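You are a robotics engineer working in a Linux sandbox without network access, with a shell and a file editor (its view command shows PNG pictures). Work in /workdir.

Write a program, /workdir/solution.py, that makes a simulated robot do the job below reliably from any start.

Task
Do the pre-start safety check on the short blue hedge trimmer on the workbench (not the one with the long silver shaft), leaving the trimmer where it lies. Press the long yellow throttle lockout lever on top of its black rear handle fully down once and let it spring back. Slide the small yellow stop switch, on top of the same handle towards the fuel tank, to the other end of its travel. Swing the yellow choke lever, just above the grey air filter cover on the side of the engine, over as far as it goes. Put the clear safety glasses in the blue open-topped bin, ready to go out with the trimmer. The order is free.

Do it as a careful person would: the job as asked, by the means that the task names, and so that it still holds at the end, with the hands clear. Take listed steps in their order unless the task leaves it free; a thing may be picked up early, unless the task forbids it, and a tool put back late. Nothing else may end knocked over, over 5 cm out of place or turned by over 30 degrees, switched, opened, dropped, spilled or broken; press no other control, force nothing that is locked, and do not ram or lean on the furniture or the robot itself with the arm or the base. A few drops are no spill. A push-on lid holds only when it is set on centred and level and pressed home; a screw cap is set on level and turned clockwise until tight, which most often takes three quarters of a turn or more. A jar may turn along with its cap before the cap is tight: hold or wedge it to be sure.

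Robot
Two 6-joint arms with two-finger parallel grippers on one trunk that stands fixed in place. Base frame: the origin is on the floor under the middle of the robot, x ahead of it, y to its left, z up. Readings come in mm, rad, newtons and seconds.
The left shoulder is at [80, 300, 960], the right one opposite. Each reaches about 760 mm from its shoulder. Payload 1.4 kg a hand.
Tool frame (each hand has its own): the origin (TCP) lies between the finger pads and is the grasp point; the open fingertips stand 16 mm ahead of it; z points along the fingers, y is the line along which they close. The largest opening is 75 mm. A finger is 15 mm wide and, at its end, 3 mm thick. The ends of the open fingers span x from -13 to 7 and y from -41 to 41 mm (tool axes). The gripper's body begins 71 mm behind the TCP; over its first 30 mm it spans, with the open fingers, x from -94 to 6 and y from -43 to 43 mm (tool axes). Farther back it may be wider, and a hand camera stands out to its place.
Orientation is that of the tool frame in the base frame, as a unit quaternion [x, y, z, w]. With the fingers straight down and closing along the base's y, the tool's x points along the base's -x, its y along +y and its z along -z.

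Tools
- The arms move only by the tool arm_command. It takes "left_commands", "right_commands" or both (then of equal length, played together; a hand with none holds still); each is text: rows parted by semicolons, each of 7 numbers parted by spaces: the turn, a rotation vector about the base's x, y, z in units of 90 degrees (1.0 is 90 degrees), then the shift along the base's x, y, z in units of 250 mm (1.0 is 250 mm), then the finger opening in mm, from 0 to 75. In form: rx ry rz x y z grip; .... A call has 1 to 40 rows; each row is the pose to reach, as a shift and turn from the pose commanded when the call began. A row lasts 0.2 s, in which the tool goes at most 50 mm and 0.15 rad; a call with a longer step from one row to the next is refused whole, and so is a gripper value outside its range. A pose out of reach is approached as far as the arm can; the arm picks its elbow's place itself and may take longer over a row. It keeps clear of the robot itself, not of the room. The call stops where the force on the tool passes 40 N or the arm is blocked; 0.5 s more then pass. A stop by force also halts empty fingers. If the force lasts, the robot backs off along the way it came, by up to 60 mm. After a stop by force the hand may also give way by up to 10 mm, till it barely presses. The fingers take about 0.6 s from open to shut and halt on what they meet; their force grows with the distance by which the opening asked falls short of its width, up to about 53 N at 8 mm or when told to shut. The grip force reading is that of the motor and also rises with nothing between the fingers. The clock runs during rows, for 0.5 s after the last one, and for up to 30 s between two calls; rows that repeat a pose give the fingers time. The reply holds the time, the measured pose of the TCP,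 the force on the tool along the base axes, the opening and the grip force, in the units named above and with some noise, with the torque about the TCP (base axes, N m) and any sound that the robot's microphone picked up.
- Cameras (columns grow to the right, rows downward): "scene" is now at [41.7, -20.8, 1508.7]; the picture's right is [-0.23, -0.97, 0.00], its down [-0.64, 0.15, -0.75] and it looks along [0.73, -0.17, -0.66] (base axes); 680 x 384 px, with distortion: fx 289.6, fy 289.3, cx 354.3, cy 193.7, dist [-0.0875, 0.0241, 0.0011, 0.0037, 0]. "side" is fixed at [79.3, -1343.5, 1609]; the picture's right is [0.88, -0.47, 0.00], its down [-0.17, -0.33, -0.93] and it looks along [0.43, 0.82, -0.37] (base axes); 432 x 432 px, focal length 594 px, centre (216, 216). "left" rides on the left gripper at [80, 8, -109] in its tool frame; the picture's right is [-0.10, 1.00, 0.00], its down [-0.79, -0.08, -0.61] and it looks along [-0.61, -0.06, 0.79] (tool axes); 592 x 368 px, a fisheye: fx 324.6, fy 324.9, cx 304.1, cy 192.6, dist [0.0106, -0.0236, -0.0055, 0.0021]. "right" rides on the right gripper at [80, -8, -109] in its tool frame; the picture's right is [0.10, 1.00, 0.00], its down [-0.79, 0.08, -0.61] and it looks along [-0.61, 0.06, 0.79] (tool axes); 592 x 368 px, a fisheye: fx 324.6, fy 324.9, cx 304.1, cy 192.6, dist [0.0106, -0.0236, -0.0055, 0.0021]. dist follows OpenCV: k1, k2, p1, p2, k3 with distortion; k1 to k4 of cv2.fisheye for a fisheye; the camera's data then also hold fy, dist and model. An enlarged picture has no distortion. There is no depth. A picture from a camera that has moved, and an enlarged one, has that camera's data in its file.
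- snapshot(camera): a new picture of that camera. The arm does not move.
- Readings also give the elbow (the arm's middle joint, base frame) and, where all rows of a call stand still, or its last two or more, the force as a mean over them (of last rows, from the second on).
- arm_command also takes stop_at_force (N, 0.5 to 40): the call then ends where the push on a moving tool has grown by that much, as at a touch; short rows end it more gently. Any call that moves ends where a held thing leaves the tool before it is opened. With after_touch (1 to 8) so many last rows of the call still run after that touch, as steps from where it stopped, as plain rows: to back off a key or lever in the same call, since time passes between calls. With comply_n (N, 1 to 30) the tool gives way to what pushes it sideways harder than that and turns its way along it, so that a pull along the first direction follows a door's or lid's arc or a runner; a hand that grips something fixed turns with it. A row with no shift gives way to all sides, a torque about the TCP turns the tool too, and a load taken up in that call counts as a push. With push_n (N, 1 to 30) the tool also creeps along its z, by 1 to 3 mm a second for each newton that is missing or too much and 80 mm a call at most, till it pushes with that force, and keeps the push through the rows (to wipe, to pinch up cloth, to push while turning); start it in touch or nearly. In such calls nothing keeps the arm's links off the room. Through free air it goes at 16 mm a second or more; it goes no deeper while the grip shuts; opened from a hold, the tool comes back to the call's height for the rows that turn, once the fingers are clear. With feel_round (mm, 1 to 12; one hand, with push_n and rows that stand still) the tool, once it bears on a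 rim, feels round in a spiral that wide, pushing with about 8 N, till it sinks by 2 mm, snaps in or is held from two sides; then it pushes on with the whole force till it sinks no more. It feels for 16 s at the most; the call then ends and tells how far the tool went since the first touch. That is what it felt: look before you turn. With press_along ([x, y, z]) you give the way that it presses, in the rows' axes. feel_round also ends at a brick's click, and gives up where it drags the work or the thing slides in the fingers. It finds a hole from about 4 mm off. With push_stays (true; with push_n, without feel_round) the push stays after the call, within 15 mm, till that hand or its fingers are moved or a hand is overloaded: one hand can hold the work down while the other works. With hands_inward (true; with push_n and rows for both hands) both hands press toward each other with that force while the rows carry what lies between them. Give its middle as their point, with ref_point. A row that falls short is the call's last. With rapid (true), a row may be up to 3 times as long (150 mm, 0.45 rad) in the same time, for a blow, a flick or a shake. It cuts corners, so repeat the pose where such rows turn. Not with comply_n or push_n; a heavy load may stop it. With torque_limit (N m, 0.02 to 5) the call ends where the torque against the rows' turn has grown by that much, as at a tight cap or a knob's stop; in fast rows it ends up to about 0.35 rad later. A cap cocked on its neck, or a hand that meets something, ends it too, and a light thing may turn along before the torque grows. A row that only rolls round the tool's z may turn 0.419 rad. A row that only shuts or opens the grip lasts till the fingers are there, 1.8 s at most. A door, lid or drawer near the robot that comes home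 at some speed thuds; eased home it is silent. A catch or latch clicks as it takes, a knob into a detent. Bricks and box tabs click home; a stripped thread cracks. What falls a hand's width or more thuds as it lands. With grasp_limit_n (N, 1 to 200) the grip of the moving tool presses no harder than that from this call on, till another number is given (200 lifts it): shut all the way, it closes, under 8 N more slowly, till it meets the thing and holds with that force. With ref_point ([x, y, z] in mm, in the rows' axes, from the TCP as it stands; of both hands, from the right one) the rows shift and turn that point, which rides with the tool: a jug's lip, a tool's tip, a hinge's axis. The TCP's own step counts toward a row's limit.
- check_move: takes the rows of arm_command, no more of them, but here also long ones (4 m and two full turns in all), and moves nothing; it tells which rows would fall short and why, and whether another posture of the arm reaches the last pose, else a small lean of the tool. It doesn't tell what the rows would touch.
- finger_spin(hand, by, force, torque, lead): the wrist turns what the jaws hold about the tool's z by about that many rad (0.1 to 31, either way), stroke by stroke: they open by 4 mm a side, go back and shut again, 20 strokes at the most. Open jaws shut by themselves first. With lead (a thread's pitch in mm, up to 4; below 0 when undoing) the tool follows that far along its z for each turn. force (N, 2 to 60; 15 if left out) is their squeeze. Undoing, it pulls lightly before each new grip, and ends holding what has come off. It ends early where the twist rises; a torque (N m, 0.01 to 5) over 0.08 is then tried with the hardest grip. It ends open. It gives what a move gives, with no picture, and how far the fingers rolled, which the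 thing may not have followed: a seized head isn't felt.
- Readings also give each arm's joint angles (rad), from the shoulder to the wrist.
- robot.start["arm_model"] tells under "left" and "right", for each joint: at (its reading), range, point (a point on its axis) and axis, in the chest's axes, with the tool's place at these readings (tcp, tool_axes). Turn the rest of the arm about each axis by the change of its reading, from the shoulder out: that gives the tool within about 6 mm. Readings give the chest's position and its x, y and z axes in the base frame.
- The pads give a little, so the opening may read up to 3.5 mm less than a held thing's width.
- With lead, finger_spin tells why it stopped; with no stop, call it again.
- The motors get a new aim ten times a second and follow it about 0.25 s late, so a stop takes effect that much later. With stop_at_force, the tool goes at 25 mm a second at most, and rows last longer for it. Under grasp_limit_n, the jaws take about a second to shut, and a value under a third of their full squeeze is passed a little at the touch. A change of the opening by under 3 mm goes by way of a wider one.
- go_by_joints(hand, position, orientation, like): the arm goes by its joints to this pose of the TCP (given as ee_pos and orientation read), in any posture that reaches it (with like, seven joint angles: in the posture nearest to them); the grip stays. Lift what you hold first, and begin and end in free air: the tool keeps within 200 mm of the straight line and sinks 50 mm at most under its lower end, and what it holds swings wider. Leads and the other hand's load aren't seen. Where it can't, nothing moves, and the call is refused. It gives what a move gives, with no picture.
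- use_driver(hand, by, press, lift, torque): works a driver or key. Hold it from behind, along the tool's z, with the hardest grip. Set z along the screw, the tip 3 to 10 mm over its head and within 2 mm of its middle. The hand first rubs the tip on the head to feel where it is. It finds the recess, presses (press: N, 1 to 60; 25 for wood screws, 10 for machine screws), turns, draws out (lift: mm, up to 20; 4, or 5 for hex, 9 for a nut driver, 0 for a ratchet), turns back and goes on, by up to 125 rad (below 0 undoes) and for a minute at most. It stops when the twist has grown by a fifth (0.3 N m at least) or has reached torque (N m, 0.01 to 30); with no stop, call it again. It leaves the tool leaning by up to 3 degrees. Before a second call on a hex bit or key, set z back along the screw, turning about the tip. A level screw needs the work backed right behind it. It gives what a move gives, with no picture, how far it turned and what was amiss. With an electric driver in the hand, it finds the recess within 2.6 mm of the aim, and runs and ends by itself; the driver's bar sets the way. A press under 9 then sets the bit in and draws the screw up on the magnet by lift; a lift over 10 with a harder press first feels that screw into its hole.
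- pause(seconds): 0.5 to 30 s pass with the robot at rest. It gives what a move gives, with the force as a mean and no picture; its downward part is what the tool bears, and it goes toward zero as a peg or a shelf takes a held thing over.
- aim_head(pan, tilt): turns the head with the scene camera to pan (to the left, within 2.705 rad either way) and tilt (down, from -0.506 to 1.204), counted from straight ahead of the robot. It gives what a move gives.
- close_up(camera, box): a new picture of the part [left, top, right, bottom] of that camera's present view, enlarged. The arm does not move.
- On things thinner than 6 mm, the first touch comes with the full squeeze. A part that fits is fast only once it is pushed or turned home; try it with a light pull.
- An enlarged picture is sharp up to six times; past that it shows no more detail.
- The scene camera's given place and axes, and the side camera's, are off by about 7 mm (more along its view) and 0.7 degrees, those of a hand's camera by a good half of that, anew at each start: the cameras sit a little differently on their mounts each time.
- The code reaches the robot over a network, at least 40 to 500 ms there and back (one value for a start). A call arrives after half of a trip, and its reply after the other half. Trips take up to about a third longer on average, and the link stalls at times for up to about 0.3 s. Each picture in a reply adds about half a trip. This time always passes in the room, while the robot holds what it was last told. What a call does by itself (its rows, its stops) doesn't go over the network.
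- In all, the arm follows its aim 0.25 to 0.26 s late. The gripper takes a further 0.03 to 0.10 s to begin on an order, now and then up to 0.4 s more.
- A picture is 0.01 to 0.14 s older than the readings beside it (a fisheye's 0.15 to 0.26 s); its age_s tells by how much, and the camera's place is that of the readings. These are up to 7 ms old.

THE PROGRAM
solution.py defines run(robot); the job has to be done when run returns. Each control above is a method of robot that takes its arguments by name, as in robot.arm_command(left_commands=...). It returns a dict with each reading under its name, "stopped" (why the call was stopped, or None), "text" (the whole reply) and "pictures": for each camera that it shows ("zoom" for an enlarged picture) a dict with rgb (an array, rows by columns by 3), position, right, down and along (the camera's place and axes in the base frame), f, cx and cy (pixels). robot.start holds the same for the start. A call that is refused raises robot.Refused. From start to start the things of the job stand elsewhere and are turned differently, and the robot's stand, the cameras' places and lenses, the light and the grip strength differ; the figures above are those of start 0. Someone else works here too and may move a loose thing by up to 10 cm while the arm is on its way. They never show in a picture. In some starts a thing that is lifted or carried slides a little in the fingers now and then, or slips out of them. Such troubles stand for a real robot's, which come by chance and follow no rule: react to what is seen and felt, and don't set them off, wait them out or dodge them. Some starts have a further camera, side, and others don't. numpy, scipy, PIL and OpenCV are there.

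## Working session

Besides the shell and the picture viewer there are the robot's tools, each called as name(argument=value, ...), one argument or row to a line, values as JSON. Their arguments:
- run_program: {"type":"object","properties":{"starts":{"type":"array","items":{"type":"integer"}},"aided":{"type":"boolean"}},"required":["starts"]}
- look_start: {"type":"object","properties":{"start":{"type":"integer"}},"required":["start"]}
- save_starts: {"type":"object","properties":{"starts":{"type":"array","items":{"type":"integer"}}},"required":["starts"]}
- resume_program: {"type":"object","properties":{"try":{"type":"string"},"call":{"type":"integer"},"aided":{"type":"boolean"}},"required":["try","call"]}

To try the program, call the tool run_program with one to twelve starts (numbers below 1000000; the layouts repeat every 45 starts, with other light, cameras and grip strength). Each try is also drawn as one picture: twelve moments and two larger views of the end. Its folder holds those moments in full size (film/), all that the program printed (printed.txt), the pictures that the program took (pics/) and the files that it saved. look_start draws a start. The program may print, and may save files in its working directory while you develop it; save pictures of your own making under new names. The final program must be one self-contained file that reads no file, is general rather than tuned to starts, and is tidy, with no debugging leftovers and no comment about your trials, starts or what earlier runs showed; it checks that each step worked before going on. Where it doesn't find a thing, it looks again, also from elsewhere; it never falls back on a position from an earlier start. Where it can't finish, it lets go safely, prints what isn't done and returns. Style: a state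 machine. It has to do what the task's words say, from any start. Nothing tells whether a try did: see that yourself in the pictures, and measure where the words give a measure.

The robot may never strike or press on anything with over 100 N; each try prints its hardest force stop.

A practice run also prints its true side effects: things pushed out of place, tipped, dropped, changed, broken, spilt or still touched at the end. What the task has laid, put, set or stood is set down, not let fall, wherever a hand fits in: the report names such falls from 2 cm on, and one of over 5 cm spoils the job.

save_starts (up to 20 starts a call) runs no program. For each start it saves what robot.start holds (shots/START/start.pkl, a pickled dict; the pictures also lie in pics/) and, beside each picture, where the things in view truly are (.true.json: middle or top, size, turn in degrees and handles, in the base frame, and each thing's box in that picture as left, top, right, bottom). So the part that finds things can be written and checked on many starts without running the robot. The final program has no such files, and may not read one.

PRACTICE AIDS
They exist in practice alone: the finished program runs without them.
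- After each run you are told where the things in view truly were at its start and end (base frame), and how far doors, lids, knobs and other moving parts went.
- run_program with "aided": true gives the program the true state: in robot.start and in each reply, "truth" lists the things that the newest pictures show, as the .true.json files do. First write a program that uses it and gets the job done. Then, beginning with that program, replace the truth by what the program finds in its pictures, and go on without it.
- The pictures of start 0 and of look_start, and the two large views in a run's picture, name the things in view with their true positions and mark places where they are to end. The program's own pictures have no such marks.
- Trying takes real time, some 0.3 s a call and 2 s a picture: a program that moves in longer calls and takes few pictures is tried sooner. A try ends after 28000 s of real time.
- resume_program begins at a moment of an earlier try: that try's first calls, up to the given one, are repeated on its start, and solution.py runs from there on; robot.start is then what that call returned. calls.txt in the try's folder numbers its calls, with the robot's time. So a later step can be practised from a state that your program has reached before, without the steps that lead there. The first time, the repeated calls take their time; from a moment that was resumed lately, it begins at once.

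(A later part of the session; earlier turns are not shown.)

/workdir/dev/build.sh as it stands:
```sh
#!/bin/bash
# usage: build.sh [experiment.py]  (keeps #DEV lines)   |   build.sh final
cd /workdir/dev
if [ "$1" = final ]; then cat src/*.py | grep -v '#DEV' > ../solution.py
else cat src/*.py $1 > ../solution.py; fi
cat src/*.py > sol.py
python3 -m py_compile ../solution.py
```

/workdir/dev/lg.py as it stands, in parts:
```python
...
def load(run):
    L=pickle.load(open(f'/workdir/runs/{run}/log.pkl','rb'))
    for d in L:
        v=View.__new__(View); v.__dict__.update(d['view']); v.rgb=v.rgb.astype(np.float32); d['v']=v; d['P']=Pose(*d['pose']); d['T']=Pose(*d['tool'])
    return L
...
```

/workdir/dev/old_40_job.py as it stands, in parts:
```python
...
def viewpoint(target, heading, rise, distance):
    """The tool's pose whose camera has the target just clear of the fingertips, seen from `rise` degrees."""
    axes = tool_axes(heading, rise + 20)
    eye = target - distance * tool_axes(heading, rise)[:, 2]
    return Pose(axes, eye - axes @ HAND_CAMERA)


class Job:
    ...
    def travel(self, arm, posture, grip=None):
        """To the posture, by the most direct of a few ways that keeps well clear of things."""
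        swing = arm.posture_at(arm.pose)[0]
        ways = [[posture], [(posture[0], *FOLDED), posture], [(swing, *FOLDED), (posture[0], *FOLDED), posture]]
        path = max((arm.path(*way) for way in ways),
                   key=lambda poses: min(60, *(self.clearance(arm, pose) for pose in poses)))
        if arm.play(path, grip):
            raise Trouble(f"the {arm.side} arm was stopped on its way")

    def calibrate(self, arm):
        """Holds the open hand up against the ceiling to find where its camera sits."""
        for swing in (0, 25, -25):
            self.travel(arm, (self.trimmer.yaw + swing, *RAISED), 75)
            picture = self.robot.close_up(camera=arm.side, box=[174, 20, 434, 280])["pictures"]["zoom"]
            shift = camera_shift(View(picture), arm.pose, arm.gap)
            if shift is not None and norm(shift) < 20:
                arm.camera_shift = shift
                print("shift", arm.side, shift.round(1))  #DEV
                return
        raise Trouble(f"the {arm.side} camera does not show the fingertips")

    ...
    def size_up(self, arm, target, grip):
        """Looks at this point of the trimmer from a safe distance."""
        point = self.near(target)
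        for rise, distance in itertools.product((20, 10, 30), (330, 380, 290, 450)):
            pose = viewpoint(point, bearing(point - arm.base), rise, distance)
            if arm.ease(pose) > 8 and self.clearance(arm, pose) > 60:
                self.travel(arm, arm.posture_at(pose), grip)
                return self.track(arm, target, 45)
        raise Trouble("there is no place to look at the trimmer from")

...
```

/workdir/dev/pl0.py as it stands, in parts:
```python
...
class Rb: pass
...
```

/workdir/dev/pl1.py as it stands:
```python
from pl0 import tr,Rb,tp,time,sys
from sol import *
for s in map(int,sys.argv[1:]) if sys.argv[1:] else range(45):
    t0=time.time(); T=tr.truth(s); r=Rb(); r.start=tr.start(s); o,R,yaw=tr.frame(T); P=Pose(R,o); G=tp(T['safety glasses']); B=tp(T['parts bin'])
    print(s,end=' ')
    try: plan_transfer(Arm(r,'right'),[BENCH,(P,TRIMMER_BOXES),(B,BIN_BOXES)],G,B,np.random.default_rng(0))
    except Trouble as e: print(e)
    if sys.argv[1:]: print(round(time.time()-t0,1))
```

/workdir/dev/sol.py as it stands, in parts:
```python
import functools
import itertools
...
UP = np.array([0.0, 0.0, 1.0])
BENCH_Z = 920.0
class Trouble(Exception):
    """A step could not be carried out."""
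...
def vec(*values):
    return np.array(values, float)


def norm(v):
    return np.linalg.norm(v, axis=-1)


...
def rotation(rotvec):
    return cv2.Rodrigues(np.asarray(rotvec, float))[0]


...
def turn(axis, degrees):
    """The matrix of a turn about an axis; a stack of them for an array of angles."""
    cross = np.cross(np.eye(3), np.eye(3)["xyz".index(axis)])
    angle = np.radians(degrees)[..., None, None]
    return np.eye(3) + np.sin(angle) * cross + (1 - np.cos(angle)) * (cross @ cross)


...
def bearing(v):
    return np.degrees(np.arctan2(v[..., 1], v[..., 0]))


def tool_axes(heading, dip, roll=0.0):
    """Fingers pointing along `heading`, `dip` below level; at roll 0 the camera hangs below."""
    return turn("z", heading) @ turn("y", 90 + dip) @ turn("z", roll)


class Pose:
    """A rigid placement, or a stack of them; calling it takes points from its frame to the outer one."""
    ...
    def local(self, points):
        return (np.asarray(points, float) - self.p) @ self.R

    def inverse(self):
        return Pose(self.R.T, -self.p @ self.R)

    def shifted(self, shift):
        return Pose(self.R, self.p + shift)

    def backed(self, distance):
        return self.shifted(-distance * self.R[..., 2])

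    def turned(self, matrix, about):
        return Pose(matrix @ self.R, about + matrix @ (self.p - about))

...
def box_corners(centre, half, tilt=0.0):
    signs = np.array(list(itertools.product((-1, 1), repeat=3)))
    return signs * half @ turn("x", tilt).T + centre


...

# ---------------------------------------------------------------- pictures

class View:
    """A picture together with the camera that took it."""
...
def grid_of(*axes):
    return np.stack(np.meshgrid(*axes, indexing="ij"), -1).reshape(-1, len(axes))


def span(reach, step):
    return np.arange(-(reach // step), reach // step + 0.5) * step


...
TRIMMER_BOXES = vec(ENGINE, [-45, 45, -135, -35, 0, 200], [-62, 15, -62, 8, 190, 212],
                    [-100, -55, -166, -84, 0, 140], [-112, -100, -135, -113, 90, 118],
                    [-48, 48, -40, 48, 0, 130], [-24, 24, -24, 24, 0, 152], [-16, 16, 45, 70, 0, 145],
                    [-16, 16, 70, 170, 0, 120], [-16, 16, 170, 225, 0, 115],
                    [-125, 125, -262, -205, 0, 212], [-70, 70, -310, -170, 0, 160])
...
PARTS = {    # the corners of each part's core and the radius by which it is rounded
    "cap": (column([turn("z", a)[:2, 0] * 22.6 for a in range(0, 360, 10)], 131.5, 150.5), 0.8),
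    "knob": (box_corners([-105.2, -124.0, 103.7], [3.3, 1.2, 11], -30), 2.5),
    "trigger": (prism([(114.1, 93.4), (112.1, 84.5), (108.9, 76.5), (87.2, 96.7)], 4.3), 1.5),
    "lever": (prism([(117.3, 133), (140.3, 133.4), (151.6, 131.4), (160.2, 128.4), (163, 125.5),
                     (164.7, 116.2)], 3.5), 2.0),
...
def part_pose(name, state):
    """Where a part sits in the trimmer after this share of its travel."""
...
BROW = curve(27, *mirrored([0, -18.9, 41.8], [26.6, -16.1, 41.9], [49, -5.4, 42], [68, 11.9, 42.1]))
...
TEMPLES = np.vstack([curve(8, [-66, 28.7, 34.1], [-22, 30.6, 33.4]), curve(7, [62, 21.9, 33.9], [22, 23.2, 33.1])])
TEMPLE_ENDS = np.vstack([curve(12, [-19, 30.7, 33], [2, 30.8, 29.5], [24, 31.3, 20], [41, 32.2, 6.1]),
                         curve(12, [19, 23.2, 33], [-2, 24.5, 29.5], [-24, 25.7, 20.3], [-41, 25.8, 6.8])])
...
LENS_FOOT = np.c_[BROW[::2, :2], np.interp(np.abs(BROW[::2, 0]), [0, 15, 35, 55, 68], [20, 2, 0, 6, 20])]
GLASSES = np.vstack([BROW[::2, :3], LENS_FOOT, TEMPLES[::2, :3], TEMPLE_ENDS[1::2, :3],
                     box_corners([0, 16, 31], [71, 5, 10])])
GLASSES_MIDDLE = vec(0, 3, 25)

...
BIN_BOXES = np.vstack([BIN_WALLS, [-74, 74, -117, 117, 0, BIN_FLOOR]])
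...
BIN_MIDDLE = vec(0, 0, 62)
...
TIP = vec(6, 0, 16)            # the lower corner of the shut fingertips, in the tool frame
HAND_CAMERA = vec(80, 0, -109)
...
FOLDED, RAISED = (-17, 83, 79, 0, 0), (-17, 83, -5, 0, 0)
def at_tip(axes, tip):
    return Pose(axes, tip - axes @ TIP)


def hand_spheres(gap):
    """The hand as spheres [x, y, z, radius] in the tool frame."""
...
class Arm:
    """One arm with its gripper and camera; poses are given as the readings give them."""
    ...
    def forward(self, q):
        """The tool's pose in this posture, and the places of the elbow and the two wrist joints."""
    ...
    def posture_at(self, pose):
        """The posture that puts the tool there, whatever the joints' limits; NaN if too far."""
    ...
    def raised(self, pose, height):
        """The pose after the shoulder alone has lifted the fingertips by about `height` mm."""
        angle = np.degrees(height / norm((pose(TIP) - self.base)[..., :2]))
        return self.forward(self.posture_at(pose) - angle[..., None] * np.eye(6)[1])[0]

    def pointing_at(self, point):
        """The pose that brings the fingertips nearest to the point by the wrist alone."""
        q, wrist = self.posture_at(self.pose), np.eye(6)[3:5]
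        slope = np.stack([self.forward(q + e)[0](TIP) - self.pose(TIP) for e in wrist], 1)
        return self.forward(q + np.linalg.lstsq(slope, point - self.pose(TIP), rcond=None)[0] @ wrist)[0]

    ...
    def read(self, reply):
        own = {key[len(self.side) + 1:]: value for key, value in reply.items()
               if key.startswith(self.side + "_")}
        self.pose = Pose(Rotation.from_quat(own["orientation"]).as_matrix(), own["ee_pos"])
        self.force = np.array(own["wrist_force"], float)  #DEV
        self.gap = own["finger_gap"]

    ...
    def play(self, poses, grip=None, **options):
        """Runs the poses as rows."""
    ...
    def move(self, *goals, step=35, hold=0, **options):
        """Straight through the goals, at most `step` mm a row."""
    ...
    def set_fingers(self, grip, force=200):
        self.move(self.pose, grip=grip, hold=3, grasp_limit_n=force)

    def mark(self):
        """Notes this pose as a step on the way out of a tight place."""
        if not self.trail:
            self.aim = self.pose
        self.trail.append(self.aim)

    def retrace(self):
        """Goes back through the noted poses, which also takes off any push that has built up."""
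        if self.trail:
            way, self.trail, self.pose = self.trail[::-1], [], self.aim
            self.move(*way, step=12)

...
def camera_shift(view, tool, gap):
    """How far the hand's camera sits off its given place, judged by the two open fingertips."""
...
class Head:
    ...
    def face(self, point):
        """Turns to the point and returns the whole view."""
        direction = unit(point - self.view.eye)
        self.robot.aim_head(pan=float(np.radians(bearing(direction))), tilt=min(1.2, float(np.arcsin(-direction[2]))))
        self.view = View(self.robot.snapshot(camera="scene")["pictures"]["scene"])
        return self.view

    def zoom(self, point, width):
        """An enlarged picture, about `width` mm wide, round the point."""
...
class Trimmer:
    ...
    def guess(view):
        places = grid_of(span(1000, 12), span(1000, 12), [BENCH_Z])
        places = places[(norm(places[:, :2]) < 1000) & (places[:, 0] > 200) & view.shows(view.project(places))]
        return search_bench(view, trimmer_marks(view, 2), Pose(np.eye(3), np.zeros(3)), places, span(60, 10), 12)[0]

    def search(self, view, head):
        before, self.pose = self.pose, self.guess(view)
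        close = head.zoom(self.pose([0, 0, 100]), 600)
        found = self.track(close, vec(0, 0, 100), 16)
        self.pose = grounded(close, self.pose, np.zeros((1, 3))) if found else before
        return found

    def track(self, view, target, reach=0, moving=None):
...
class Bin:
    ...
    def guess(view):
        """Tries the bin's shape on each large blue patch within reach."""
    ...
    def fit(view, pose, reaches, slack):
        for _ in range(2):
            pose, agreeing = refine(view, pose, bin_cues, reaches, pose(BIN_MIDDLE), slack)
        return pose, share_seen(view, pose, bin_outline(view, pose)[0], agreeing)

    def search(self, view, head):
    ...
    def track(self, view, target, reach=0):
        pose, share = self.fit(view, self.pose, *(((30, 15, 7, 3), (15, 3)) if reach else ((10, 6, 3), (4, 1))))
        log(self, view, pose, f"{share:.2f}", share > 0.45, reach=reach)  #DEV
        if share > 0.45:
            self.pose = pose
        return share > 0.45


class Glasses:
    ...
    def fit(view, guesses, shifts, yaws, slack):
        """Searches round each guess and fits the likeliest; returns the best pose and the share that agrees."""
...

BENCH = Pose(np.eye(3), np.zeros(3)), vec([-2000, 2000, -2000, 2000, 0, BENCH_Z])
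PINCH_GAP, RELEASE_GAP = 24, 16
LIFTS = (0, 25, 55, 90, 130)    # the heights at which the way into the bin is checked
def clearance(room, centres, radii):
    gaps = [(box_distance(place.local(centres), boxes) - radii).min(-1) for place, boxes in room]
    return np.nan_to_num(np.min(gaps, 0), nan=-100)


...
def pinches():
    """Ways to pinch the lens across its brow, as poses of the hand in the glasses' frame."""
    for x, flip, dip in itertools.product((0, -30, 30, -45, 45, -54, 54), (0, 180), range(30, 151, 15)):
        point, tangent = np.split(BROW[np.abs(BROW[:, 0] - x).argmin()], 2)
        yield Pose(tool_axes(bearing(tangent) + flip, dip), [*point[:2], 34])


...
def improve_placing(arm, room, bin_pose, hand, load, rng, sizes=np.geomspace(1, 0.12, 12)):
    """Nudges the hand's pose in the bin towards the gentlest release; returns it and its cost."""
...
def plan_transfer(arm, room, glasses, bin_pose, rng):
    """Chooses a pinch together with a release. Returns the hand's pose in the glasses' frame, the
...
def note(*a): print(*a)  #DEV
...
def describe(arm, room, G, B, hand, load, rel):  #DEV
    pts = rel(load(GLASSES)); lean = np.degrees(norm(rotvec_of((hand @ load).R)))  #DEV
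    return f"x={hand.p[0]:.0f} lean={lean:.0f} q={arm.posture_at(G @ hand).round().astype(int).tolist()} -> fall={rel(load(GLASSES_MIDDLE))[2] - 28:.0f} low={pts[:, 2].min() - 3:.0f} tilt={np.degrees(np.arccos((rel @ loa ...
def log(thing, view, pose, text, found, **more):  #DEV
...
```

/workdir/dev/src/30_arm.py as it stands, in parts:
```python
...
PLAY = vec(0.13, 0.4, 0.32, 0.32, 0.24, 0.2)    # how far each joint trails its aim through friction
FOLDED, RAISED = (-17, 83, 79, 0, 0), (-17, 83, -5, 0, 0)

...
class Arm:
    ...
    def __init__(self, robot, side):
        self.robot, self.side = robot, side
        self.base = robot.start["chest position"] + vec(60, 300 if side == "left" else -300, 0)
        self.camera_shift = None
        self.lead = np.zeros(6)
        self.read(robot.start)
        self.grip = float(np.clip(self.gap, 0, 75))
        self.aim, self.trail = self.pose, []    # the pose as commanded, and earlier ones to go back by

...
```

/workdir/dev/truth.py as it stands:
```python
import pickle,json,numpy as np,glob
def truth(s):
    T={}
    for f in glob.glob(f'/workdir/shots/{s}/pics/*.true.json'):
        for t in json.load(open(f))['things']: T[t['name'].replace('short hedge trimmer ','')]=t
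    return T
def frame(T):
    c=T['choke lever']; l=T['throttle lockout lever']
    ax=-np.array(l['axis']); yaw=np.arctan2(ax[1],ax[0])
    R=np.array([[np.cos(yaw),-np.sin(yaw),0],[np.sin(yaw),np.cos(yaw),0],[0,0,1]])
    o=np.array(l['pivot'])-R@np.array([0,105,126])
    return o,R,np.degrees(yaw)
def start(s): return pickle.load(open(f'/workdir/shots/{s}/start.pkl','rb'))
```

```bash
cd /workdir/dev && python3 - <<'E'
p='src/38_plan.py'; s=open(p).read()
s=s.replace('''BENCH = Pose(np.eye(3), np.zeros(3)), vec([-2000, 2000, -2000, 2000, 0, BENCH_Z])
''','''GROUND = vec([-2000, 2000, -2000, 2000, -500, 0])
BENCH = Pose(np.eye(3), BENCH_Z * UP), GROUND
''')
s=s.replace('''        yield Pose(tool_axes(bearing(tangent) + flip, dip), [*point[:2], 34])
''','''        hand = Pose(tool_axes(bearing(tangent) + flip, dip), [*point[:2], 34])
        spheres = np.vstack([hand_spheres(gap) - [0, 0, back, 0] for gap in (3, PINCH_GAP) for back in (0, 7, 20)])
        if (norm(hand.local(BEHIND_LENS)[:, None] - spheres[:, :3]) - spheres[:, 3]).min() > 3.5:
            yield hand
''')
open(p,'w').write(s)
p='src/25_things.py'; s=open(p).read()
s=s.replace('''GLASSES = np.vstack([BROW[::2, :3], LENS_FOOT, TEMPLES[::2, :3], TEMPLE_ENDS[1::2, :3],
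                     box_corners([0, 16, 31], [71, 5, 10])])
''','''BEHIND_LENS = np.vstack([TEMPLES[::2, :3], TEMPLE_ENDS[1::2, :3], box_corners([0, 16, 31], [71, 5, 10])])
GLASSES = np.vstack([BROW[::2, :3], LENS_FOOT, BEHIND_LENS])
''')
open(p,'w').write(s)
p='src/35_find.py'; s=open(p).read()
s+='''
    def track_held(self, view, tool):
        """Follows the glasses in the fingers, where they may have slid or swung."""
        if self.track(view, self.pose.local(tool.p)):
            return True
        swung = [self.pose.turned(rotation(np.radians(angle) * tool.R[:, 1]), tool.p) for angle in span(70, 7)]
        pose, share = self.fit(view, swung, grid_of(span(18, 3), span(3, 3), span(18, 3)) @ tool.R.T, (0,), (8, 6))
        log(self, view, pose, f"held {share:.2f}", share > 0.5)  #DEV
        if share > 0.5:
            self.pose = pose
        return share > 0.5
'''
open(p,'w').write(s)
E
cat > src/39_controls.py <<'E'


# ---------------------------------------------------------------- the ways to the controls
#
# A route lists poses of the hand in the trimmer's frame, each with the tolerance to which it is to
# be met; the first one is in free air. `skew` turns the hand away from square for an easier reach.

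LEVER_GAP, SWITCH_GAP, CHOKE_GAP = 62, 42, 75


def lever_route(skew):
    """The open fingers go over and under the handle, behind the trigger, to squeeze the lever down."""
    up = vec(0, 0.326, 0.946)
    axes = rotation(np.radians(skew) * up) @ tool_axes(0, 0, 71)
    end = Pose(axes, vec(3, 151, 133.3) - 21.5 * up).backed(16)
    return [(end.backed(70), None), (end.backed(30), vec(3, 2, 2)), (end, vec(2, 2, 2))]


def switch_route(skew):
    """One finger comes down behind the switch and one before the handle's end, to draw the two together."""
    axes = tool_axes(skew, 12, 15)
    over = at_tip(axes, vec(3, 72, 152))
    return [(over.shifted(turn("z", skew) @ [-63, 0, 8]), None), (over, vec(2, 2, 2)),
            (at_tip(axes, vec(3, 71.5, 139)), vec(2, 2, 1.5))]


def choke_route(skew, state=0.0):
    """The right finger alone slips in between the lever's end and the plug lead."""
    axes = tool_axes(skew + 3, 15)
    end = part_pose("choke", state)(vec(-66.5, -147.6, 145.5))
    steps = [(vec(-68, 3.6, 26), None), (vec(-30, 1.6, 8.5), vec(6, 3, 3)),
             (vec(-15.5, 0.3, 1), vec(3.5, 1, 1.5)), (vec(0, 0, 0), vec(2.5, 2, 2))]
    return [(at_tip(axes, end + offset + axes[:, 1] * np.sign(axes[1, 1]) * CHOKE_GAP / 2), tolerance)
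            for offset, tolerance in steps]


ROUTES = {"lever": (lever_route, (0, -8, 8, -16, 16)), "switch": (switch_route, (0, -8, 8, -16, 16)),
          "choke": (choke_route, (0, -6, 8, 16))}
E
cat > src/50_job.py <<'E'


# ---------------------------------------------------------------- the job

def viewpoint(target, heading, rise, distance):
    """The tool's pose whose camera has the target just clear of the fingertips, seen from `rise` degrees."""
    axes = tool_axes(heading, rise + 20)
    eye = target - distance * tool_axes(heading, rise)[:, 2]
    return Pose(axes, eye - axes @ HAND_CAMERA)


class Job:
    """A state machine: each state is a method that returns the next one, or None at the end."""

    TASKS = {"glasses": "putting the safety glasses in the bin", "lever": "pressing the throttle lockout lever",
             "switch": "sliding the stop switch", "choke": "swinging the choke lever"}
    TRIES = 4

    def __init__(self, robot):
        self.robot = robot
        self.arms = [Arm(robot, side) for side in ("left", "right")]
        self.head = Head(robot)
        self.things = self.trimmer, self.bin, self.glasses = Trimmer(), Bin(), Glasses()
        self.rng = np.random.default_rng(0)
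        self.todo, self.undone = list(self.TASKS), []
        self.failures = collections.Counter()
        self.sighted = {}       # where the head found each thing
        self.arm = None         # the arm at work
        self.load = None        # the glasses' pose in its tool frame, while it holds them
        self.taken_at = None    # where it picked them up
        self.release = None     # where in the bin's frame it is to let them go

    # ---- states

    def stow(self):
        self.trimmer.pose = self.trimmer.guess(self.head.view)
        for arm in self.arms:
            x, y, z = arm.pose.p
            arm.move(Pose(arm.pose.R, [x - 15, y, max(z, BENCH_Z + 90)]))
            arm.play(arm.path((arm.posture_at(arm.pose)[0], *FOLDED)))
        return self.survey

    def survey(self):
        self.arm = None
        for arm in self.arms:
            self.park(arm)
        self.head.face(self.work_area().mean(0))
        for thing in self.things if "glasses" in self.todo else [self.trimmer]:
            views = self.close_views() if thing is self.glasses else self.wide_views()
            if not any(thing.search(view, self.head) for view in views):
                raise Trouble(f"the {thing.name} could not be found")
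            self.sighted[thing] = thing.pose
        return self.next_task

    def next_task(self):
        states = {"glasses": self.pick_glasses, "lever": self.press_lever,
                  "switch": self.slide_switch, "choke": self.swing_choke}
        return states[self.todo[0]] if self.todo else self.finish

    def pick_glasses(self):
        glasses = self.glasses
        arm = self.take_up(min(self.arms, key=lambda arm: norm(self.bin.pose.p - arm.base)))
        hand, load, self.release = plan_transfer(arm, self.room(glasses), glasses.pose, self.bin.pose, self.rng)
        self.travel(arm, arm.posture_at(glasses.pose @ hand.backed(75)), PINCH_GAP)
        self.look(glasses, hand.p, 24)
        self.bring(glasses, hand.backed(35), vec(3, 3, 3))
        self.bring(glasses, hand, vec(2.5, 2.5, 2.5), step=10)
        arm.set_fingers(0, 15)
        note("gap", arm.gap)  #DEV
        arm.trail, self.load, self.taken_at = [], load, arm.pose
        arm.move(arm.raised(arm.pose, 55), step=15)
        self.check_load(arm.look())
        return self.place_glasses

    def place_glasses(self):
        arm, bin_ = self.arm, self.bin

        def goal(height):
            return arm.raised(bin_.pose @ self.release, height)

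        def replan(size):
            room = [(bin_.pose, np.vstack([BIN_BOXES, GROUND])), (self.trimmer.pose, TRIMMER_BOXES)]
            self.release, cost = improve_placing(arm, room, bin_.pose, self.release, self.load, self.rng,
                                                 np.geomspace(size, 0.1, 10))
            note("replan", round(cost), describe(arm, room, bin_.pose, bin_.pose, self.load.inverse(), self.load, self.release))  #DEV

        replan(0.7)
        self.travel(arm, arm.posture_at(goal(150)))
        view = arm.look()
        self.check_load(view)
        if not bin_.track(view, BIN_MIDDLE, 30):
            raise Trouble("the bin was not recognised from the hand")
        replan(0.4)
        arm.move(goal(145), step=20)
        for height in (70, 20):
            arm.mark()
            arm.move(goal(height), step=15)
            view = arm.look()
            self.check_load(view)
            bin_.track(view, BIN_MIDDLE)
            replan(0.15)
        arm.mark()
        arm.move(goal(0), step=8)
        note("release", (self.release.p - bin_.pose.local(arm.pose.p)).round(1)); view = arm.look(); bin_.track(view, BIN_MIDDLE); note([(t["centre"], t.get("tilt"), t.get("foot_top_z")) for t in LAST["truth"] if t["name"] == "safety glasses"])  #DEV
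        arm.set_fingers(RELEASE_GAP)
        self.load, self.glasses.pose = None, None
        arm.retrace()
        view = arm.look(); bin_.track(view, BIN_MIDDLE)  #DEV
        return self.task_done

    def press_lever(self):
        arm = self.approach("lever", LEVER_GAP)
        arm.set_fingers(0, 12)
        pressed = self.state_of("lever")
        note("gap", arm.gap, pressed)  #DEV
        arm.set_fingers(LEVER_GAP)
        arm.retrace()
        note(self.state_of("lever"))  #DEV
        return self.task_done

    def slide_switch(self):
        arm = self.approach("switch", SWITCH_GAP)
        arm.set_fingers(0, 10)
        note("gap", arm.gap)  #DEV
        arm.set_fingers(SWITCH_GAP - 6)
        arm.retrace()
        self.trimmer.states["switch"] = self.state_of("switch")
        if self.trimmer.states["switch"] < 0.9:
            raise Trouble("the switch did not go all the way")
        return self.task_done

    def swing_choke(self):
        arm, trimmer = self.approach("choke", CHOKE_GAP), self.trimmer
        start = arm.pose
        pushes = np.cumsum([(0, 38, 2)] + [(-3, 2, 0)] * 7, 0) @ trimmer.pose.R.T
        arm.move(*[start.shifted(push) for push in pushes], step=3, hold=2)
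        note(self.state_of("choke"))  #DEV
        arm.retrace()
        trimmer.states["choke"] = self.state_of("choke")
        if trimmer.states["choke"] < 0.93:
            raise Trouble("the choke did not go all the way")
        return self.task_done

    def task_done(self):
        note("DONE", self.todo[0])  #DEV
        self.todo.pop(0)
        return self.next_task

    def recover(self):
        """Lets go safely, then tries the task afresh or gives it up."""
        if self.arm:
            self.arm.retrace()
        if self.load:
            self.put_back()
        return self.survey if self.todo else self.finish

    def finish(self):
        if self.arm:
            self.park(self.arm)
        return None

    # ---- looking round

    def work_area(self):
        """Points round the trimmer and what lies near it, which the head should be able to see."""
        return self.trimmer.pose(grid_of([-200, 0], np.linspace(-650, 200, 8), [40]))

    def wide_views(self):
        yield self.head.view
        for heading in (0, -45, 45, -80, 80):
            yield self.head.face(turn("z", heading) @ [650, 0, BENCH_Z])

    def close_views(self):
        """Enlarged views of the bench, starting from between the trimmer and the bin."""
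        middle = (self.trimmer.pose.p + self.bin.pose.p) / 2 - 120 * self.trimmer.pose.R[:, 0]
        for offset in sorted(grid_of([0, 250], span(700, 350), [0]), key=norm):
            yield self.head.zoom(middle + self.trimmer.pose.R @ offset, 620)

    # ---- moving about

    def room(self, *without):
        return [BENCH] + [(thing.pose, thing.boxes) for thing in self.things
                          if thing.pose and thing not in without]

    def leeway(self, arm, poses):
        """How near the arm and its load come to anything at each of the poses."""
        poses = Pose([pose.R for pose in poses], [pose.p for pose in poses])
        if arm is self.arm and self.load:
            room = self.room(self.glasses)
            return np.minimum(clearance(room, *arm.spheres(poses, 0)), clearance(room, poses(self.load(GLASSES)), 2))
        return clearance(self.room(), *arm.spheres(poses, max(arm.gap, 40)))

    def travel(self, arm, posture, grip=None):
        """To the posture, by the most direct of a few ways that keeps well clear of things."""
        ends = np.array([arm.posture_at(arm.pose), posture], float)
        ways = [[posture]] + [[*(ends - np.outer(lifts, np.eye(6)[1])), posture]
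                              for lifts in sorted(grid_of([0, 8, 16, 28], [0, 8, 16, 28]), key=sum)[1:]]
        if not self.load:
            ways += [[(ends[1, 0], *FOLDED), posture], [*[(swing, *FOLDED) for swing in ends[:, 0]], posture]]
        enough = min(30 if self.load else 60, self.leeway(arm, [arm.pose, arm.forward(ends[1])[0]]).min() - 2)
        best, most = None, -np.inf
        for way in ways:
            path = arm.path(*way)
            leeway = self.leeway(arm, path).min()
            if leeway > most:
                best, most = path, leeway
            if most >= enough:
                break
        if most < enough: note("tight travel", round(most), round(enough))  #DEV
        arm.play(best, grip)

    def park(self, arm):
        """Folds the arm where it hides least of the work from the head."""
        sights = np.linspace(self.head.view.eye, self.work_area(), 25)
        outward = np.sign(arm.base[1])

        def hiding(swing):
            pose, joints = arm.forward(vec(swing, *FOLDED))
            links = np.vstack([np.linspace(arm.base, joints[0], 4), arm.spheres(pose, 0)[0][::3]])
            near = norm(sights[:, :, None] - links).min((0, 2))
            return (near < 110).sum() + 10 * (self.leeway(arm, [pose])[0] < 50) + abs(outward * swing - 70) / 200

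        self.travel(arm, (min(outward * np.arange(-30, 111, 10), key=hiding), *FOLDED))

    def take_up(self, arm):
        """Makes this the arm at work."""
        if arm is not self.arm:
            if self.arm:
                self.park(self.arm)
            self.arm = arm
            ARM[0] = arm  #DEV
        if arm.camera_shift is None:
            self.calibrate(arm)
        return arm

    def calibrate(self, arm):
        """Holds the open hand up against the ceiling to find where its camera sits."""
        for swing in (0, 25, -25):
            self.travel(arm, (self.trimmer.pose.yaw + swing, *RAISED), 75)
            picture = self.robot.close_up(camera=arm.side, box=[174, 20, 434, 280])["pictures"]["zoom"]
            shift = camera_shift(View(picture), arm.pose, arm.gap)
            if shift is not None and norm(shift) < 20:
                arm.camera_shift = shift
                note("shift", arm.side, shift.round(1))  #DEV
                return
        raise Trouble(f"the {arm.side} camera does not show the fingertips")

    # ---- working by the hand's camera

    def look(self, thing, target, reach=0, **options):
        view = self.arm.look()
        if not thing.track(view, target, reach, **options):
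            raise Trouble(f"the {thing.name} could not be recognised from the hand")
        return view

    def bring(self, thing, goal, tolerance, step=15):
        """Brings the hand to a pose in the thing's frame, correcting by sight."""
        arm, strain = self.arm, np.zeros(3)

        def error(pose):
            return goal(TIP) - thing.pose.local(pose(TIP))

        arm.mark()
        for attempt in range(15):
            before = norm(error(arm.pose))
            pose = arm.pointing_at(thing.pose(goal(TIP)))
            if attempt == 0 or (np.abs(error(pose)) > 0.8 * tolerance).any():
                pose = thing.pose @ goal
            arm.move(pose, step=step)
            strain = strain + error(arm.pose) if norm(error(arm.pose)) > 0.7 * before else np.zeros(3)
            if attempt > 2: note("   err", error(arm.pose).round(1))  #DEV
            if norm(strain) > 14:
                break
            if attempt % 3 == 2 or (np.abs(error(arm.pose)) < 0.8 * tolerance).all():
                self.look(thing, goal(TIP))
                if (np.abs(error(arm.pose)) < tolerance).all():
                    return
        raise Trouble(f"the hand could not be lined up with the {thing.name}")

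    def approach(self, control, grip):
        """Takes the arm that reaches the control best along its route; returns that arm."""
        trimmer, (route_of, skews) = self.trimmer, ROUTES[control]

        def comfort(option):
            arm, skew = option
            ease = min(arm.ease(self.sighted[trimmer] @ pose) for pose, _ in route_of(skew))
            return min(ease, 12) - abs(skew) / 3 + (arm is self.arm)

        arm, skew = max(itertools.product(self.arms, skews), key=comfort)
        note(control, arm.side, skew, round(comfort((arm, skew))))  #DEV
        route = route_of(skew)
        target = route[-1][0](TIP)
        if self.take_up(arm) and norm(arm.pose.p - trimmer.pose(target)) > 160:
            self.size_up(target * [1, 0.75, 0.85], grip)
        self.travel(arm, arm.posture_at(trimmer.pose @ route[0][0]), grip)
        self.look(trimmer, target, 15)
        for pose, tolerance in route[1:]:
            self.bring(trimmer, pose, tolerance, step=max(6, min(15, norm(trimmer.pose(pose.p) - arm.pose.p) / 3)))
        return arm

    def size_up(self, target, grip):
        """Looks at this point of the trimmer from a safe distance."""
        arm, self.trimmer.pose = self.arm, self.sighted[self.trimmer]
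        point = self.trimmer.pose(target)
        for rise, distance in itertools.product((20, 10, 30), (330, 380, 290, 450)):
            pose = viewpoint(point, bearing(point - arm.base), rise, distance)
            if arm.ease(pose) > 8 and self.leeway(arm, [pose])[0] > 50:
                self.travel(arm, arm.posture_at(pose), grip)
                self.look(self.trimmer, target, 45)
                return
        raise Trouble("there is no place to look at the trimmer from")

    def state_of(self, control):
        view = self.look(self.trimmer, PARTS[control][0].mean(0), 8, moving=control)
        return self.trimmer.state_of(view, control)

    def check_load(self, view):
        self.glasses.pose = self.arm.pose @ self.load
        if not self.glasses.track_held(view, self.arm.pose):
            raise Trouble("the glasses are not seen in the fingers")
        self.load = self.arm.pose.inverse() @ self.glasses.pose

    def put_back(self):
        arm = self.arm
        self.travel(arm, arm.posture_at(arm.raised(self.taken_at, 55)))
        arm.move(arm.raised(self.taken_at, 3), step=10)
        arm.set_fingers(PINCH_GAP)
        self.load = None
        arm.move(arm.raised(arm.pose, 70), step=15)


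def run(robot):
    job = Job(robot)
    state = job.stow
    while state:
        try:
            state = state()
        except (Trouble, robot.Refused) as trouble:
            print("TROUBLE", trouble)
            job.failures[job.todo[0]] += 1
            if job.failures[job.todo[0]] >= 2:
                job.undone.append(job.todo.pop(0))
            state = job.recover
    print(job.undone)
E
sed -i 's/^import functools/import collections\nimport functools/' src/10_geom.py && ./build.sh && python3 pl1.py 2 7 23 44 40 && python3 - <<'E'
import sys; sys.path.insert(0,'/workdir/dev')
from pl0 import tr,Rb,tp,time
from sol import *
print(len(list(pinches())))
for s in (0,2,15,18,38):
    T=tr.truth(s); r=Rb(); r.start=tr.start(s); J=Job(r); t0=time.time(); J.trimmer.pose=P=J.trimmer.guess(J.head.view); t1=time.time()-t0
    out=[]; J.travel=lambda a,q:out.append(q[0])
    for a in J.arms: J.park(a)
    print(s,P.p.round(),round(P.yaw),round(t1,1),out)
E
```

```text
2 plan 1237 13 [10, 4, 5, 15, 7, 21] x=-44 lean=0 q=[7, 33, 73, 43, -35, -45] -> fall=-0 low=0 tilt=16 clear=14 q=[-23, 36, 75, 26, -38, -49]
2.7
7 plan 1142 8 [19, 48, 51, 51, 49, 42] x=-53 lean=20 q=[13, 27, 88, 17, -11, -37] -> fall=-0 low=2 tilt=9 clear=17 q=[-20, 37, 71, 27, -26, -33]
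2.4
23 plan 189 35 [62, 60, 65, 68, 74, 74] x=53 lean=30 q=[26, 40, 63, 46, -13, -86] -> fall=33 low=0 tilt=56 clear=7 q=[-9, 59, 33, 19, 5, -19]
2.5
44 plan 301 3 [74, 75, 82] x=53 lean=30 q=[8, 38, 74, 16, -12, -48] -> fall=46 low=5 tilt=62 clear=6 q=[-10, 52, 34, 46, -6, 84]
1.5
40 plan 1496 9 [11, 10, 13, 13, 5, 14] x=53 lean=0 q=[15, 18, 98, 22, -17, -18] -> fall=-0 low=2 tilt=10 clear=15 q=[-15, 34, 72, 61, -48, -61]
2.7
96
0 [688.  46. 920.] 0 0.3 [np.float64(70.0), np.float64(-70.0)]
2 [680. 166. 920.] 2 0.3 [np.float64(70.0), np.float64(-70.0)]
15 [ 584. -534.  920.] -43 0.2 [np.float64(70.0), np.float64(-70.0)]
18 [642. 394. 920.] 2 0.3 [np.float64(70.0), np.float64(-70.0)]
38 [528. 194. 920.] 2 0.3 [np.float64(70.0), np.float64(-70.0)]
```

```bash
cd /workdir/dev && python3 - <<'E'
import sys; sys.path.insert(0,'/workdir/dev')
from pl0 import tr,Rb,tp,time
from sol import *
for s in (0,15):
    T=tr.truth(s); r=Rb(); r.start=tr.start(s); J=Job(r); J.trimmer.pose=P=J.trimmer.guess(J.head.view); arm=J.arms[1]
    sights = np.linspace(J.head.view.eye, J.work_area(), 25); print(J.head.view.eye)
    for swing in range(50,-146,-15):
        pose, joints = arm.forward(vec(swing, *FOLDED))
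        links = np.vstack([np.linspace(arm.base, joints[0], 4), arm.spheres(pose, 0)[0][::3]])
        print(swing,norm(sights[:, :, None] - links).min((0, 2)).round().astype(int),round(J.leeway(arm,[pose])[0]))
E
```

```text
[  41.7  -20.8 1508.7]
50 [ 21  24  27  22  33  90 143 186  52  64  79  72  83 113 148 182] 211
35 [ 15  20  19  32  85 144 197 243  41  53  45  57 100 147 191 230] 211
20 [ 34  27   4  60 130 196 256 295  42  22  48  97 150 202 250 287] 211
5 [ 33  15  43 114 188 257 311 336  19  48 102 151 207 261 304 328] 211
-10 [ 18  33  99 175 250 304 333 351  61 102 153 208 266 313 335 350] 211
-25 [ 37  92 159 237 284 320 348 365 113 159 212 271 302 329 350 364] 211
-40 [ 95 154 216 258 295 324 349 366 173 220 255 287 317 343 362 373] 211
-55 [158 192 228 253 282 311 337 356 212 240 271 296 315 334 350 363] 211
-70 [175 198 215 239 269 300 326 347 228 251 265 284 304 323 341 354] 211
-85 [179 185 202 227 258 290 319 341 228 239 254 273 294 315 334 349] 211
-100 [166 173 190 216 249 284 315 339 217 228 244 264 286 309 329 346] 211
-115 [154 162 180 209 245 282 315 340 208 219 236 258 282 306 329 346] 211
-130 [145 153 174 206 244 284 318 345 201 213 231 255 281 308 332 351] 211
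-145 [138 149 172 207 248 289 326 354 195 210 230 256 285 313 338 358] 211
[  18.6  -62.6 1508.3]
50 [89 70 45 15 39 22 24 46 96 77 55 51 60 38 36 55] 211
35 [95 80 50  9 39 45 14  4 97 73 49 45 53 22 26 51] 211
20 [102  86  51  20  46  30  10  54  98  68  45  33  48  24  21  25] 211
5 [109  87  51  28  26  27  39 102  92  64  33  29  48  20  23  70] 211
-10 [115  84  51  35  20  29  98 162  84  55  23  36  30  14  68 126] 211
-25 [108  76  46  45  43  82 160 220  77  42  22  42  14  59 123 185] 168
-40 [ 99  67  42  34  67 140 195 236  65  30  22  11  51 119 183 220] 159
-55 [ 87  58  40  45 107 163 210 246  50  22  16  44 111 159 200 236] 158
-70 [ 72  46  28  72 126 159 197 233  36  15  37  87 131 174 215 243] 168
-85 [ 56  22  41  90 114 146 184 221   9  33  62 103 146 182 207 233] 204
-100 [ 17  22  52  92 102 133 173 211  28  45  78 117 152 171 197 222] 211
-115 [ 26  25  59  84  91 123 164 204  39  58  92 129 142 161 187 215] 211
-130 [ 21  26  67  75  78 113 157 200  54  70 101 125 132 153 180 210] 211
-145 [ 21  32  73  65  69 107 156 201  63  82 109 115 123 145 177 208] 211
```

```bash
cd /workdir/dev && python3 - <<'E'
import sys; sys.path.insert(0,'/workdir/dev')
from pl0 import tr,Rb,tp,time
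from sol import *
for s in (15,):
    T=tr.truth(s); r=Rb(); r.start=tr.start(s); J=Job(r); J.trimmer.pose=P=J.trimmer.guess(J.head.view); arm=J.arms[1]
    sights = np.linspace(J.head.view.eye, J.work_area(), 25); print(J.head.view.eye)
    for post in [(5,95,70,0,0),(-30,145,10,0,0),(-17,125,40,0,0),(8,118,53,0,0)]:
      print(post,arm.forward(vec(0,*post))[0].p.round(),arm.forward(vec(0,*post))[1].round().tolist())
      for swing in (30,10,-10,-70,-100,-130):
        pose, joints = arm.forward(vec(swing, *post))
        links = np.vstack([np.linspace(arm.base, joints[0], 4), arm.spheres(pose, 0)[0][::3]])
        print(swing,norm(sights[:, :, None] - links).min((0, 2)).round().astype(int),round(J.leeway(arm,[pose])[0]))
E
```

```text
[  18.6  -62.6 1508.3]
(5, 95, 70, 0, 0) [ 353. -300.  995.] [[103.0, -300.0, 1223.0], [355.0, -300.0, 1240.0], [367.0, -300.0, 1167.0]]
30 [145 112  77  53  71  45  27  17 145 124 111 107 114  85  75  84] 59
10 [143 108  70  43  70  31  28  43 140 118 102 100  76  38  40  40] 59
-10 [136  99  59  39  68   4  60 154 132 111  94  78  25  29  55 122] 59
-70 [106  69  14  58 110 168 222 269  59  11  48 109 148 188 229 266] 59
-100 [  6  50  47  80 131 186 238 284  54  95 109 133 168 207 246 281] 59
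-130 [ 74  65  65  98 145 197 247 288 115 114 125 149 182 220 255 288] 59
(-30, 145, 10, 0, 0) [ 367. -300.  966.] [[-52.0, -300.0, 1189.0], [195.0, -300.0, 1140.0], [256.0, -300.0, 1097.0]]
30 [111 114 121 100 111 101 113 101 165 176 163 159 170 169 174 179] 19
10 [135 138 114  92  90  65  35  98 185 170 156 152 147 139 125 138] 19
-10 [155 140 104  85  44  11  87 175 184 163 149 138 115  85 111 170] 19
-70 [151  94  19  49 127 181 210 238 131  89  85 133 183 217 239 256] 19
-100 [ 68  61  88 103 129 139 164 195 140 149 155 170 178 185 200 217] 19
-130 [130 118 105 120  93  96 126 166 171 165 167 156 145 149 165 187] 19
(-17, 125, 40, 0, 0) [ 344. -300.  967.] [[3.0, -300.0, 1213.0], [254.0, -300.0, 1194.0], [293.0, -300.0, 1131.0]]
30 [ 98  82  89  83  58  80  60  93 133 136 142 121 116 128 125 135] 32
10 [106  94 101  64  39  30  31  82 143 146 124 102  99  89  92 127] 32
-10 [118 107  94  43  35  13  78 168 153 134 104  86  67  62  95 155] 32
-70 [111  65  20  50 122 159 197 233  96  55  60 112 155 194 218 243] 32
-100 [ 40  33  54  92 102 133 173 211  95 103 123 142 152 171 197 222] 32
-130 [ 84  75  96  75  78 113 157 200 129 139 130 125 132 153 180 210] 32
(8, 118, 53, 0, 0) [ 310. -300.  885.] [[117.0, -300.0, 1222.0], [350.0, -300.0, 1126.0], [351.0, -300.0, 1052.0]]
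30 [156 123  86  55  62  76  66  97 154 131 114 105 114 135 128 141] -51
10 [154 118  78  42  58  27  33  90 147 123 102  95 109  91 102 129] -51
-10 [145 107  64  32  45  24  84 171 137 112  92  89  69  73 101 159] -51
-70 [103  63  26  56 113 173 229 277  99  63  67 111 148 191 233 272] -51
-100 [ 52  36  47  85 139 197 250 296  98  97 109 137 174 215 256 292] -51
-130 [ 83  65  70 109 158 210 260 301 115 116 131 159 193 232 268 301] -51
```

View /workdir/shots/15/pics/000_scene.png

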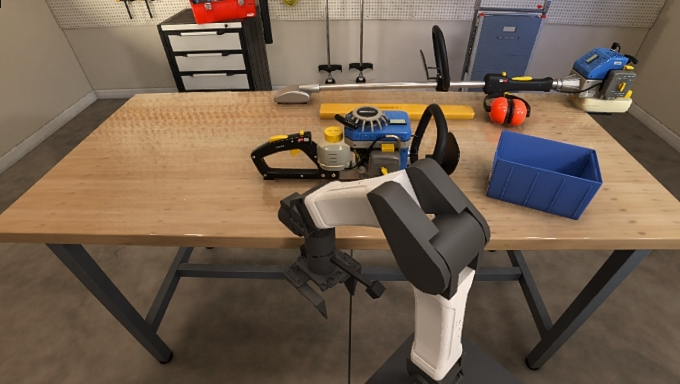

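```bash
cd /workdir/dev && python3 - <<'E'
p='src/30_arm.py'; s=open(p).read()
s=s.replace("FOLDED, RAISED = (-17, 83, 79, 0, 0), (-17, 83, -5, 0, 0)","FOLDED, TUCKED, RAISED = (-17, 83, 79, 0, 0), (-38, 142, 0, 0, 0), (-17, 83, -5, 0, 0)")
s=s.replace('''        self.base = robot.start["chest position"] + vec(60, 300 if side == "left" else -300, 0)
''','''        outward = 1 if side == "left" else -1
        self.base = robot.start["chest position"] + vec(60, 300 * outward, 0)
        self.rests = [(70 * outward, *FOLDED), (-30 * outward, *TUCKED), (105 * outward, *FOLDED)]
''')
open(p,'w').write(s)
p='src/50_job.py'; s=open(p).read()
a=s.index("    def park(self"); b=s.index("    def calibrate")
s=s[:a]+'''    def clear_view(self, arm):
        """Rests the arm where it hides least of the work from the head."""
        sights = np.linspace(self.head.view.eye, self.work_area(), 25)

        def hiding(posture):
            pose, joints = arm.forward(vec(*posture))
            links = np.vstack([np.linspace(arm.base, joints[0], 4), arm.spheres(pose, 0)[0][::3]])
            return self.leeway(arm, [pose])[0] < 50, (norm(sights[:, :, None] - links).min((0, 2)) < 90).sum()

        self.travel(arm, min(arm.rests, key=hiding))

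    def take_up(self, arm):
        """Makes this the arm at work and folds the other one aside."""
        if arm is not self.arm:
            other, = set(self.arms) - {arm}
            self.travel(other, other.rests[0])
            self.arm = arm
            ARM[0] = arm  #DEV
        if arm.camera_shift is None:
            self.calibrate(arm)
        return arm

'''+s[b:]
s=s.replace("            self.park(arm)\n","            self.clear_view(arm)\n").replace("self.park(self.arm)","self.travel(self.arm, self.arm.rests[0])")
open(p,'w').write(s)
E
./build.sh && python3 - <<'E'
import sys; sys.path.insert(0,'/workdir/dev')
from pl0 import tr,Rb,tp,time
from sol import *
for s in range(45):
    T=tr.truth(s); r=Rb(); r.start=tr.start(s); J=Job(r); J.trimmer.pose=P=J.trimmer.guess(J.head.view)
    out=[]; J.travel=lambda a,q:out.append(q[0])
    for a in J.arms: J.clear_view(a)
    o,R,yaw=tr.frame(T); print(s,round(norm(P.p-o)),round(P.yaw-yaw),out,end='|')
E
```

```text
0 9 0 [70, -70]|1 9 2 [70, -70]|2 11 2 [70, -70]|3 8 2 [70, -70]|4 4 0 [70, -70]|5 2 2 [70, -70]|6 6 1 [70, -70]|7 5 0 [70, -70]|8 29 2 [70, -70]|9 3 2 [70, -70]|10 19 2 [70, -70]|11 25 1 [70, -70]|12 15 0 [70, -70]|13 3 2 [70, -70]|14 4 2 [70, -70]|15 6 2 [70, 30]|16 16 0 [70, -70]|17 8 1 [70, -70]|18 20 2 [70, -70]|19 7 1 [70, -70]|20 28 2 [70, -70]|21 17 2 [70, -70]|22 23 1 [70, -70]|23 6 1 [70, -70]|24 11 1 [70, -70]|25 15 1 [70, -70]|26 14 2 [70, -70]|27 11 2 [70, -70]|28 7 1 [70, -70]|29 8 2 [70, -70]|30 15 2 [70, -70]|31 9 1 [70, -70]|32 15 1 [70, -70]|33 25 0 [70, -70]|34 20 1 [70, -70]|35 21 2 [70, -70]|36 22 2 [70, -70]|37 54 1 [70, -70]|38 15 2 [70, -70]|39 5 1 [70, -70]|40 23 2 [70, -70]|41 4 2 [70, -70]|42 11 0 [70, -70]|43 10 1 [70, -70]|44 4 1 [70, -70]|
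```

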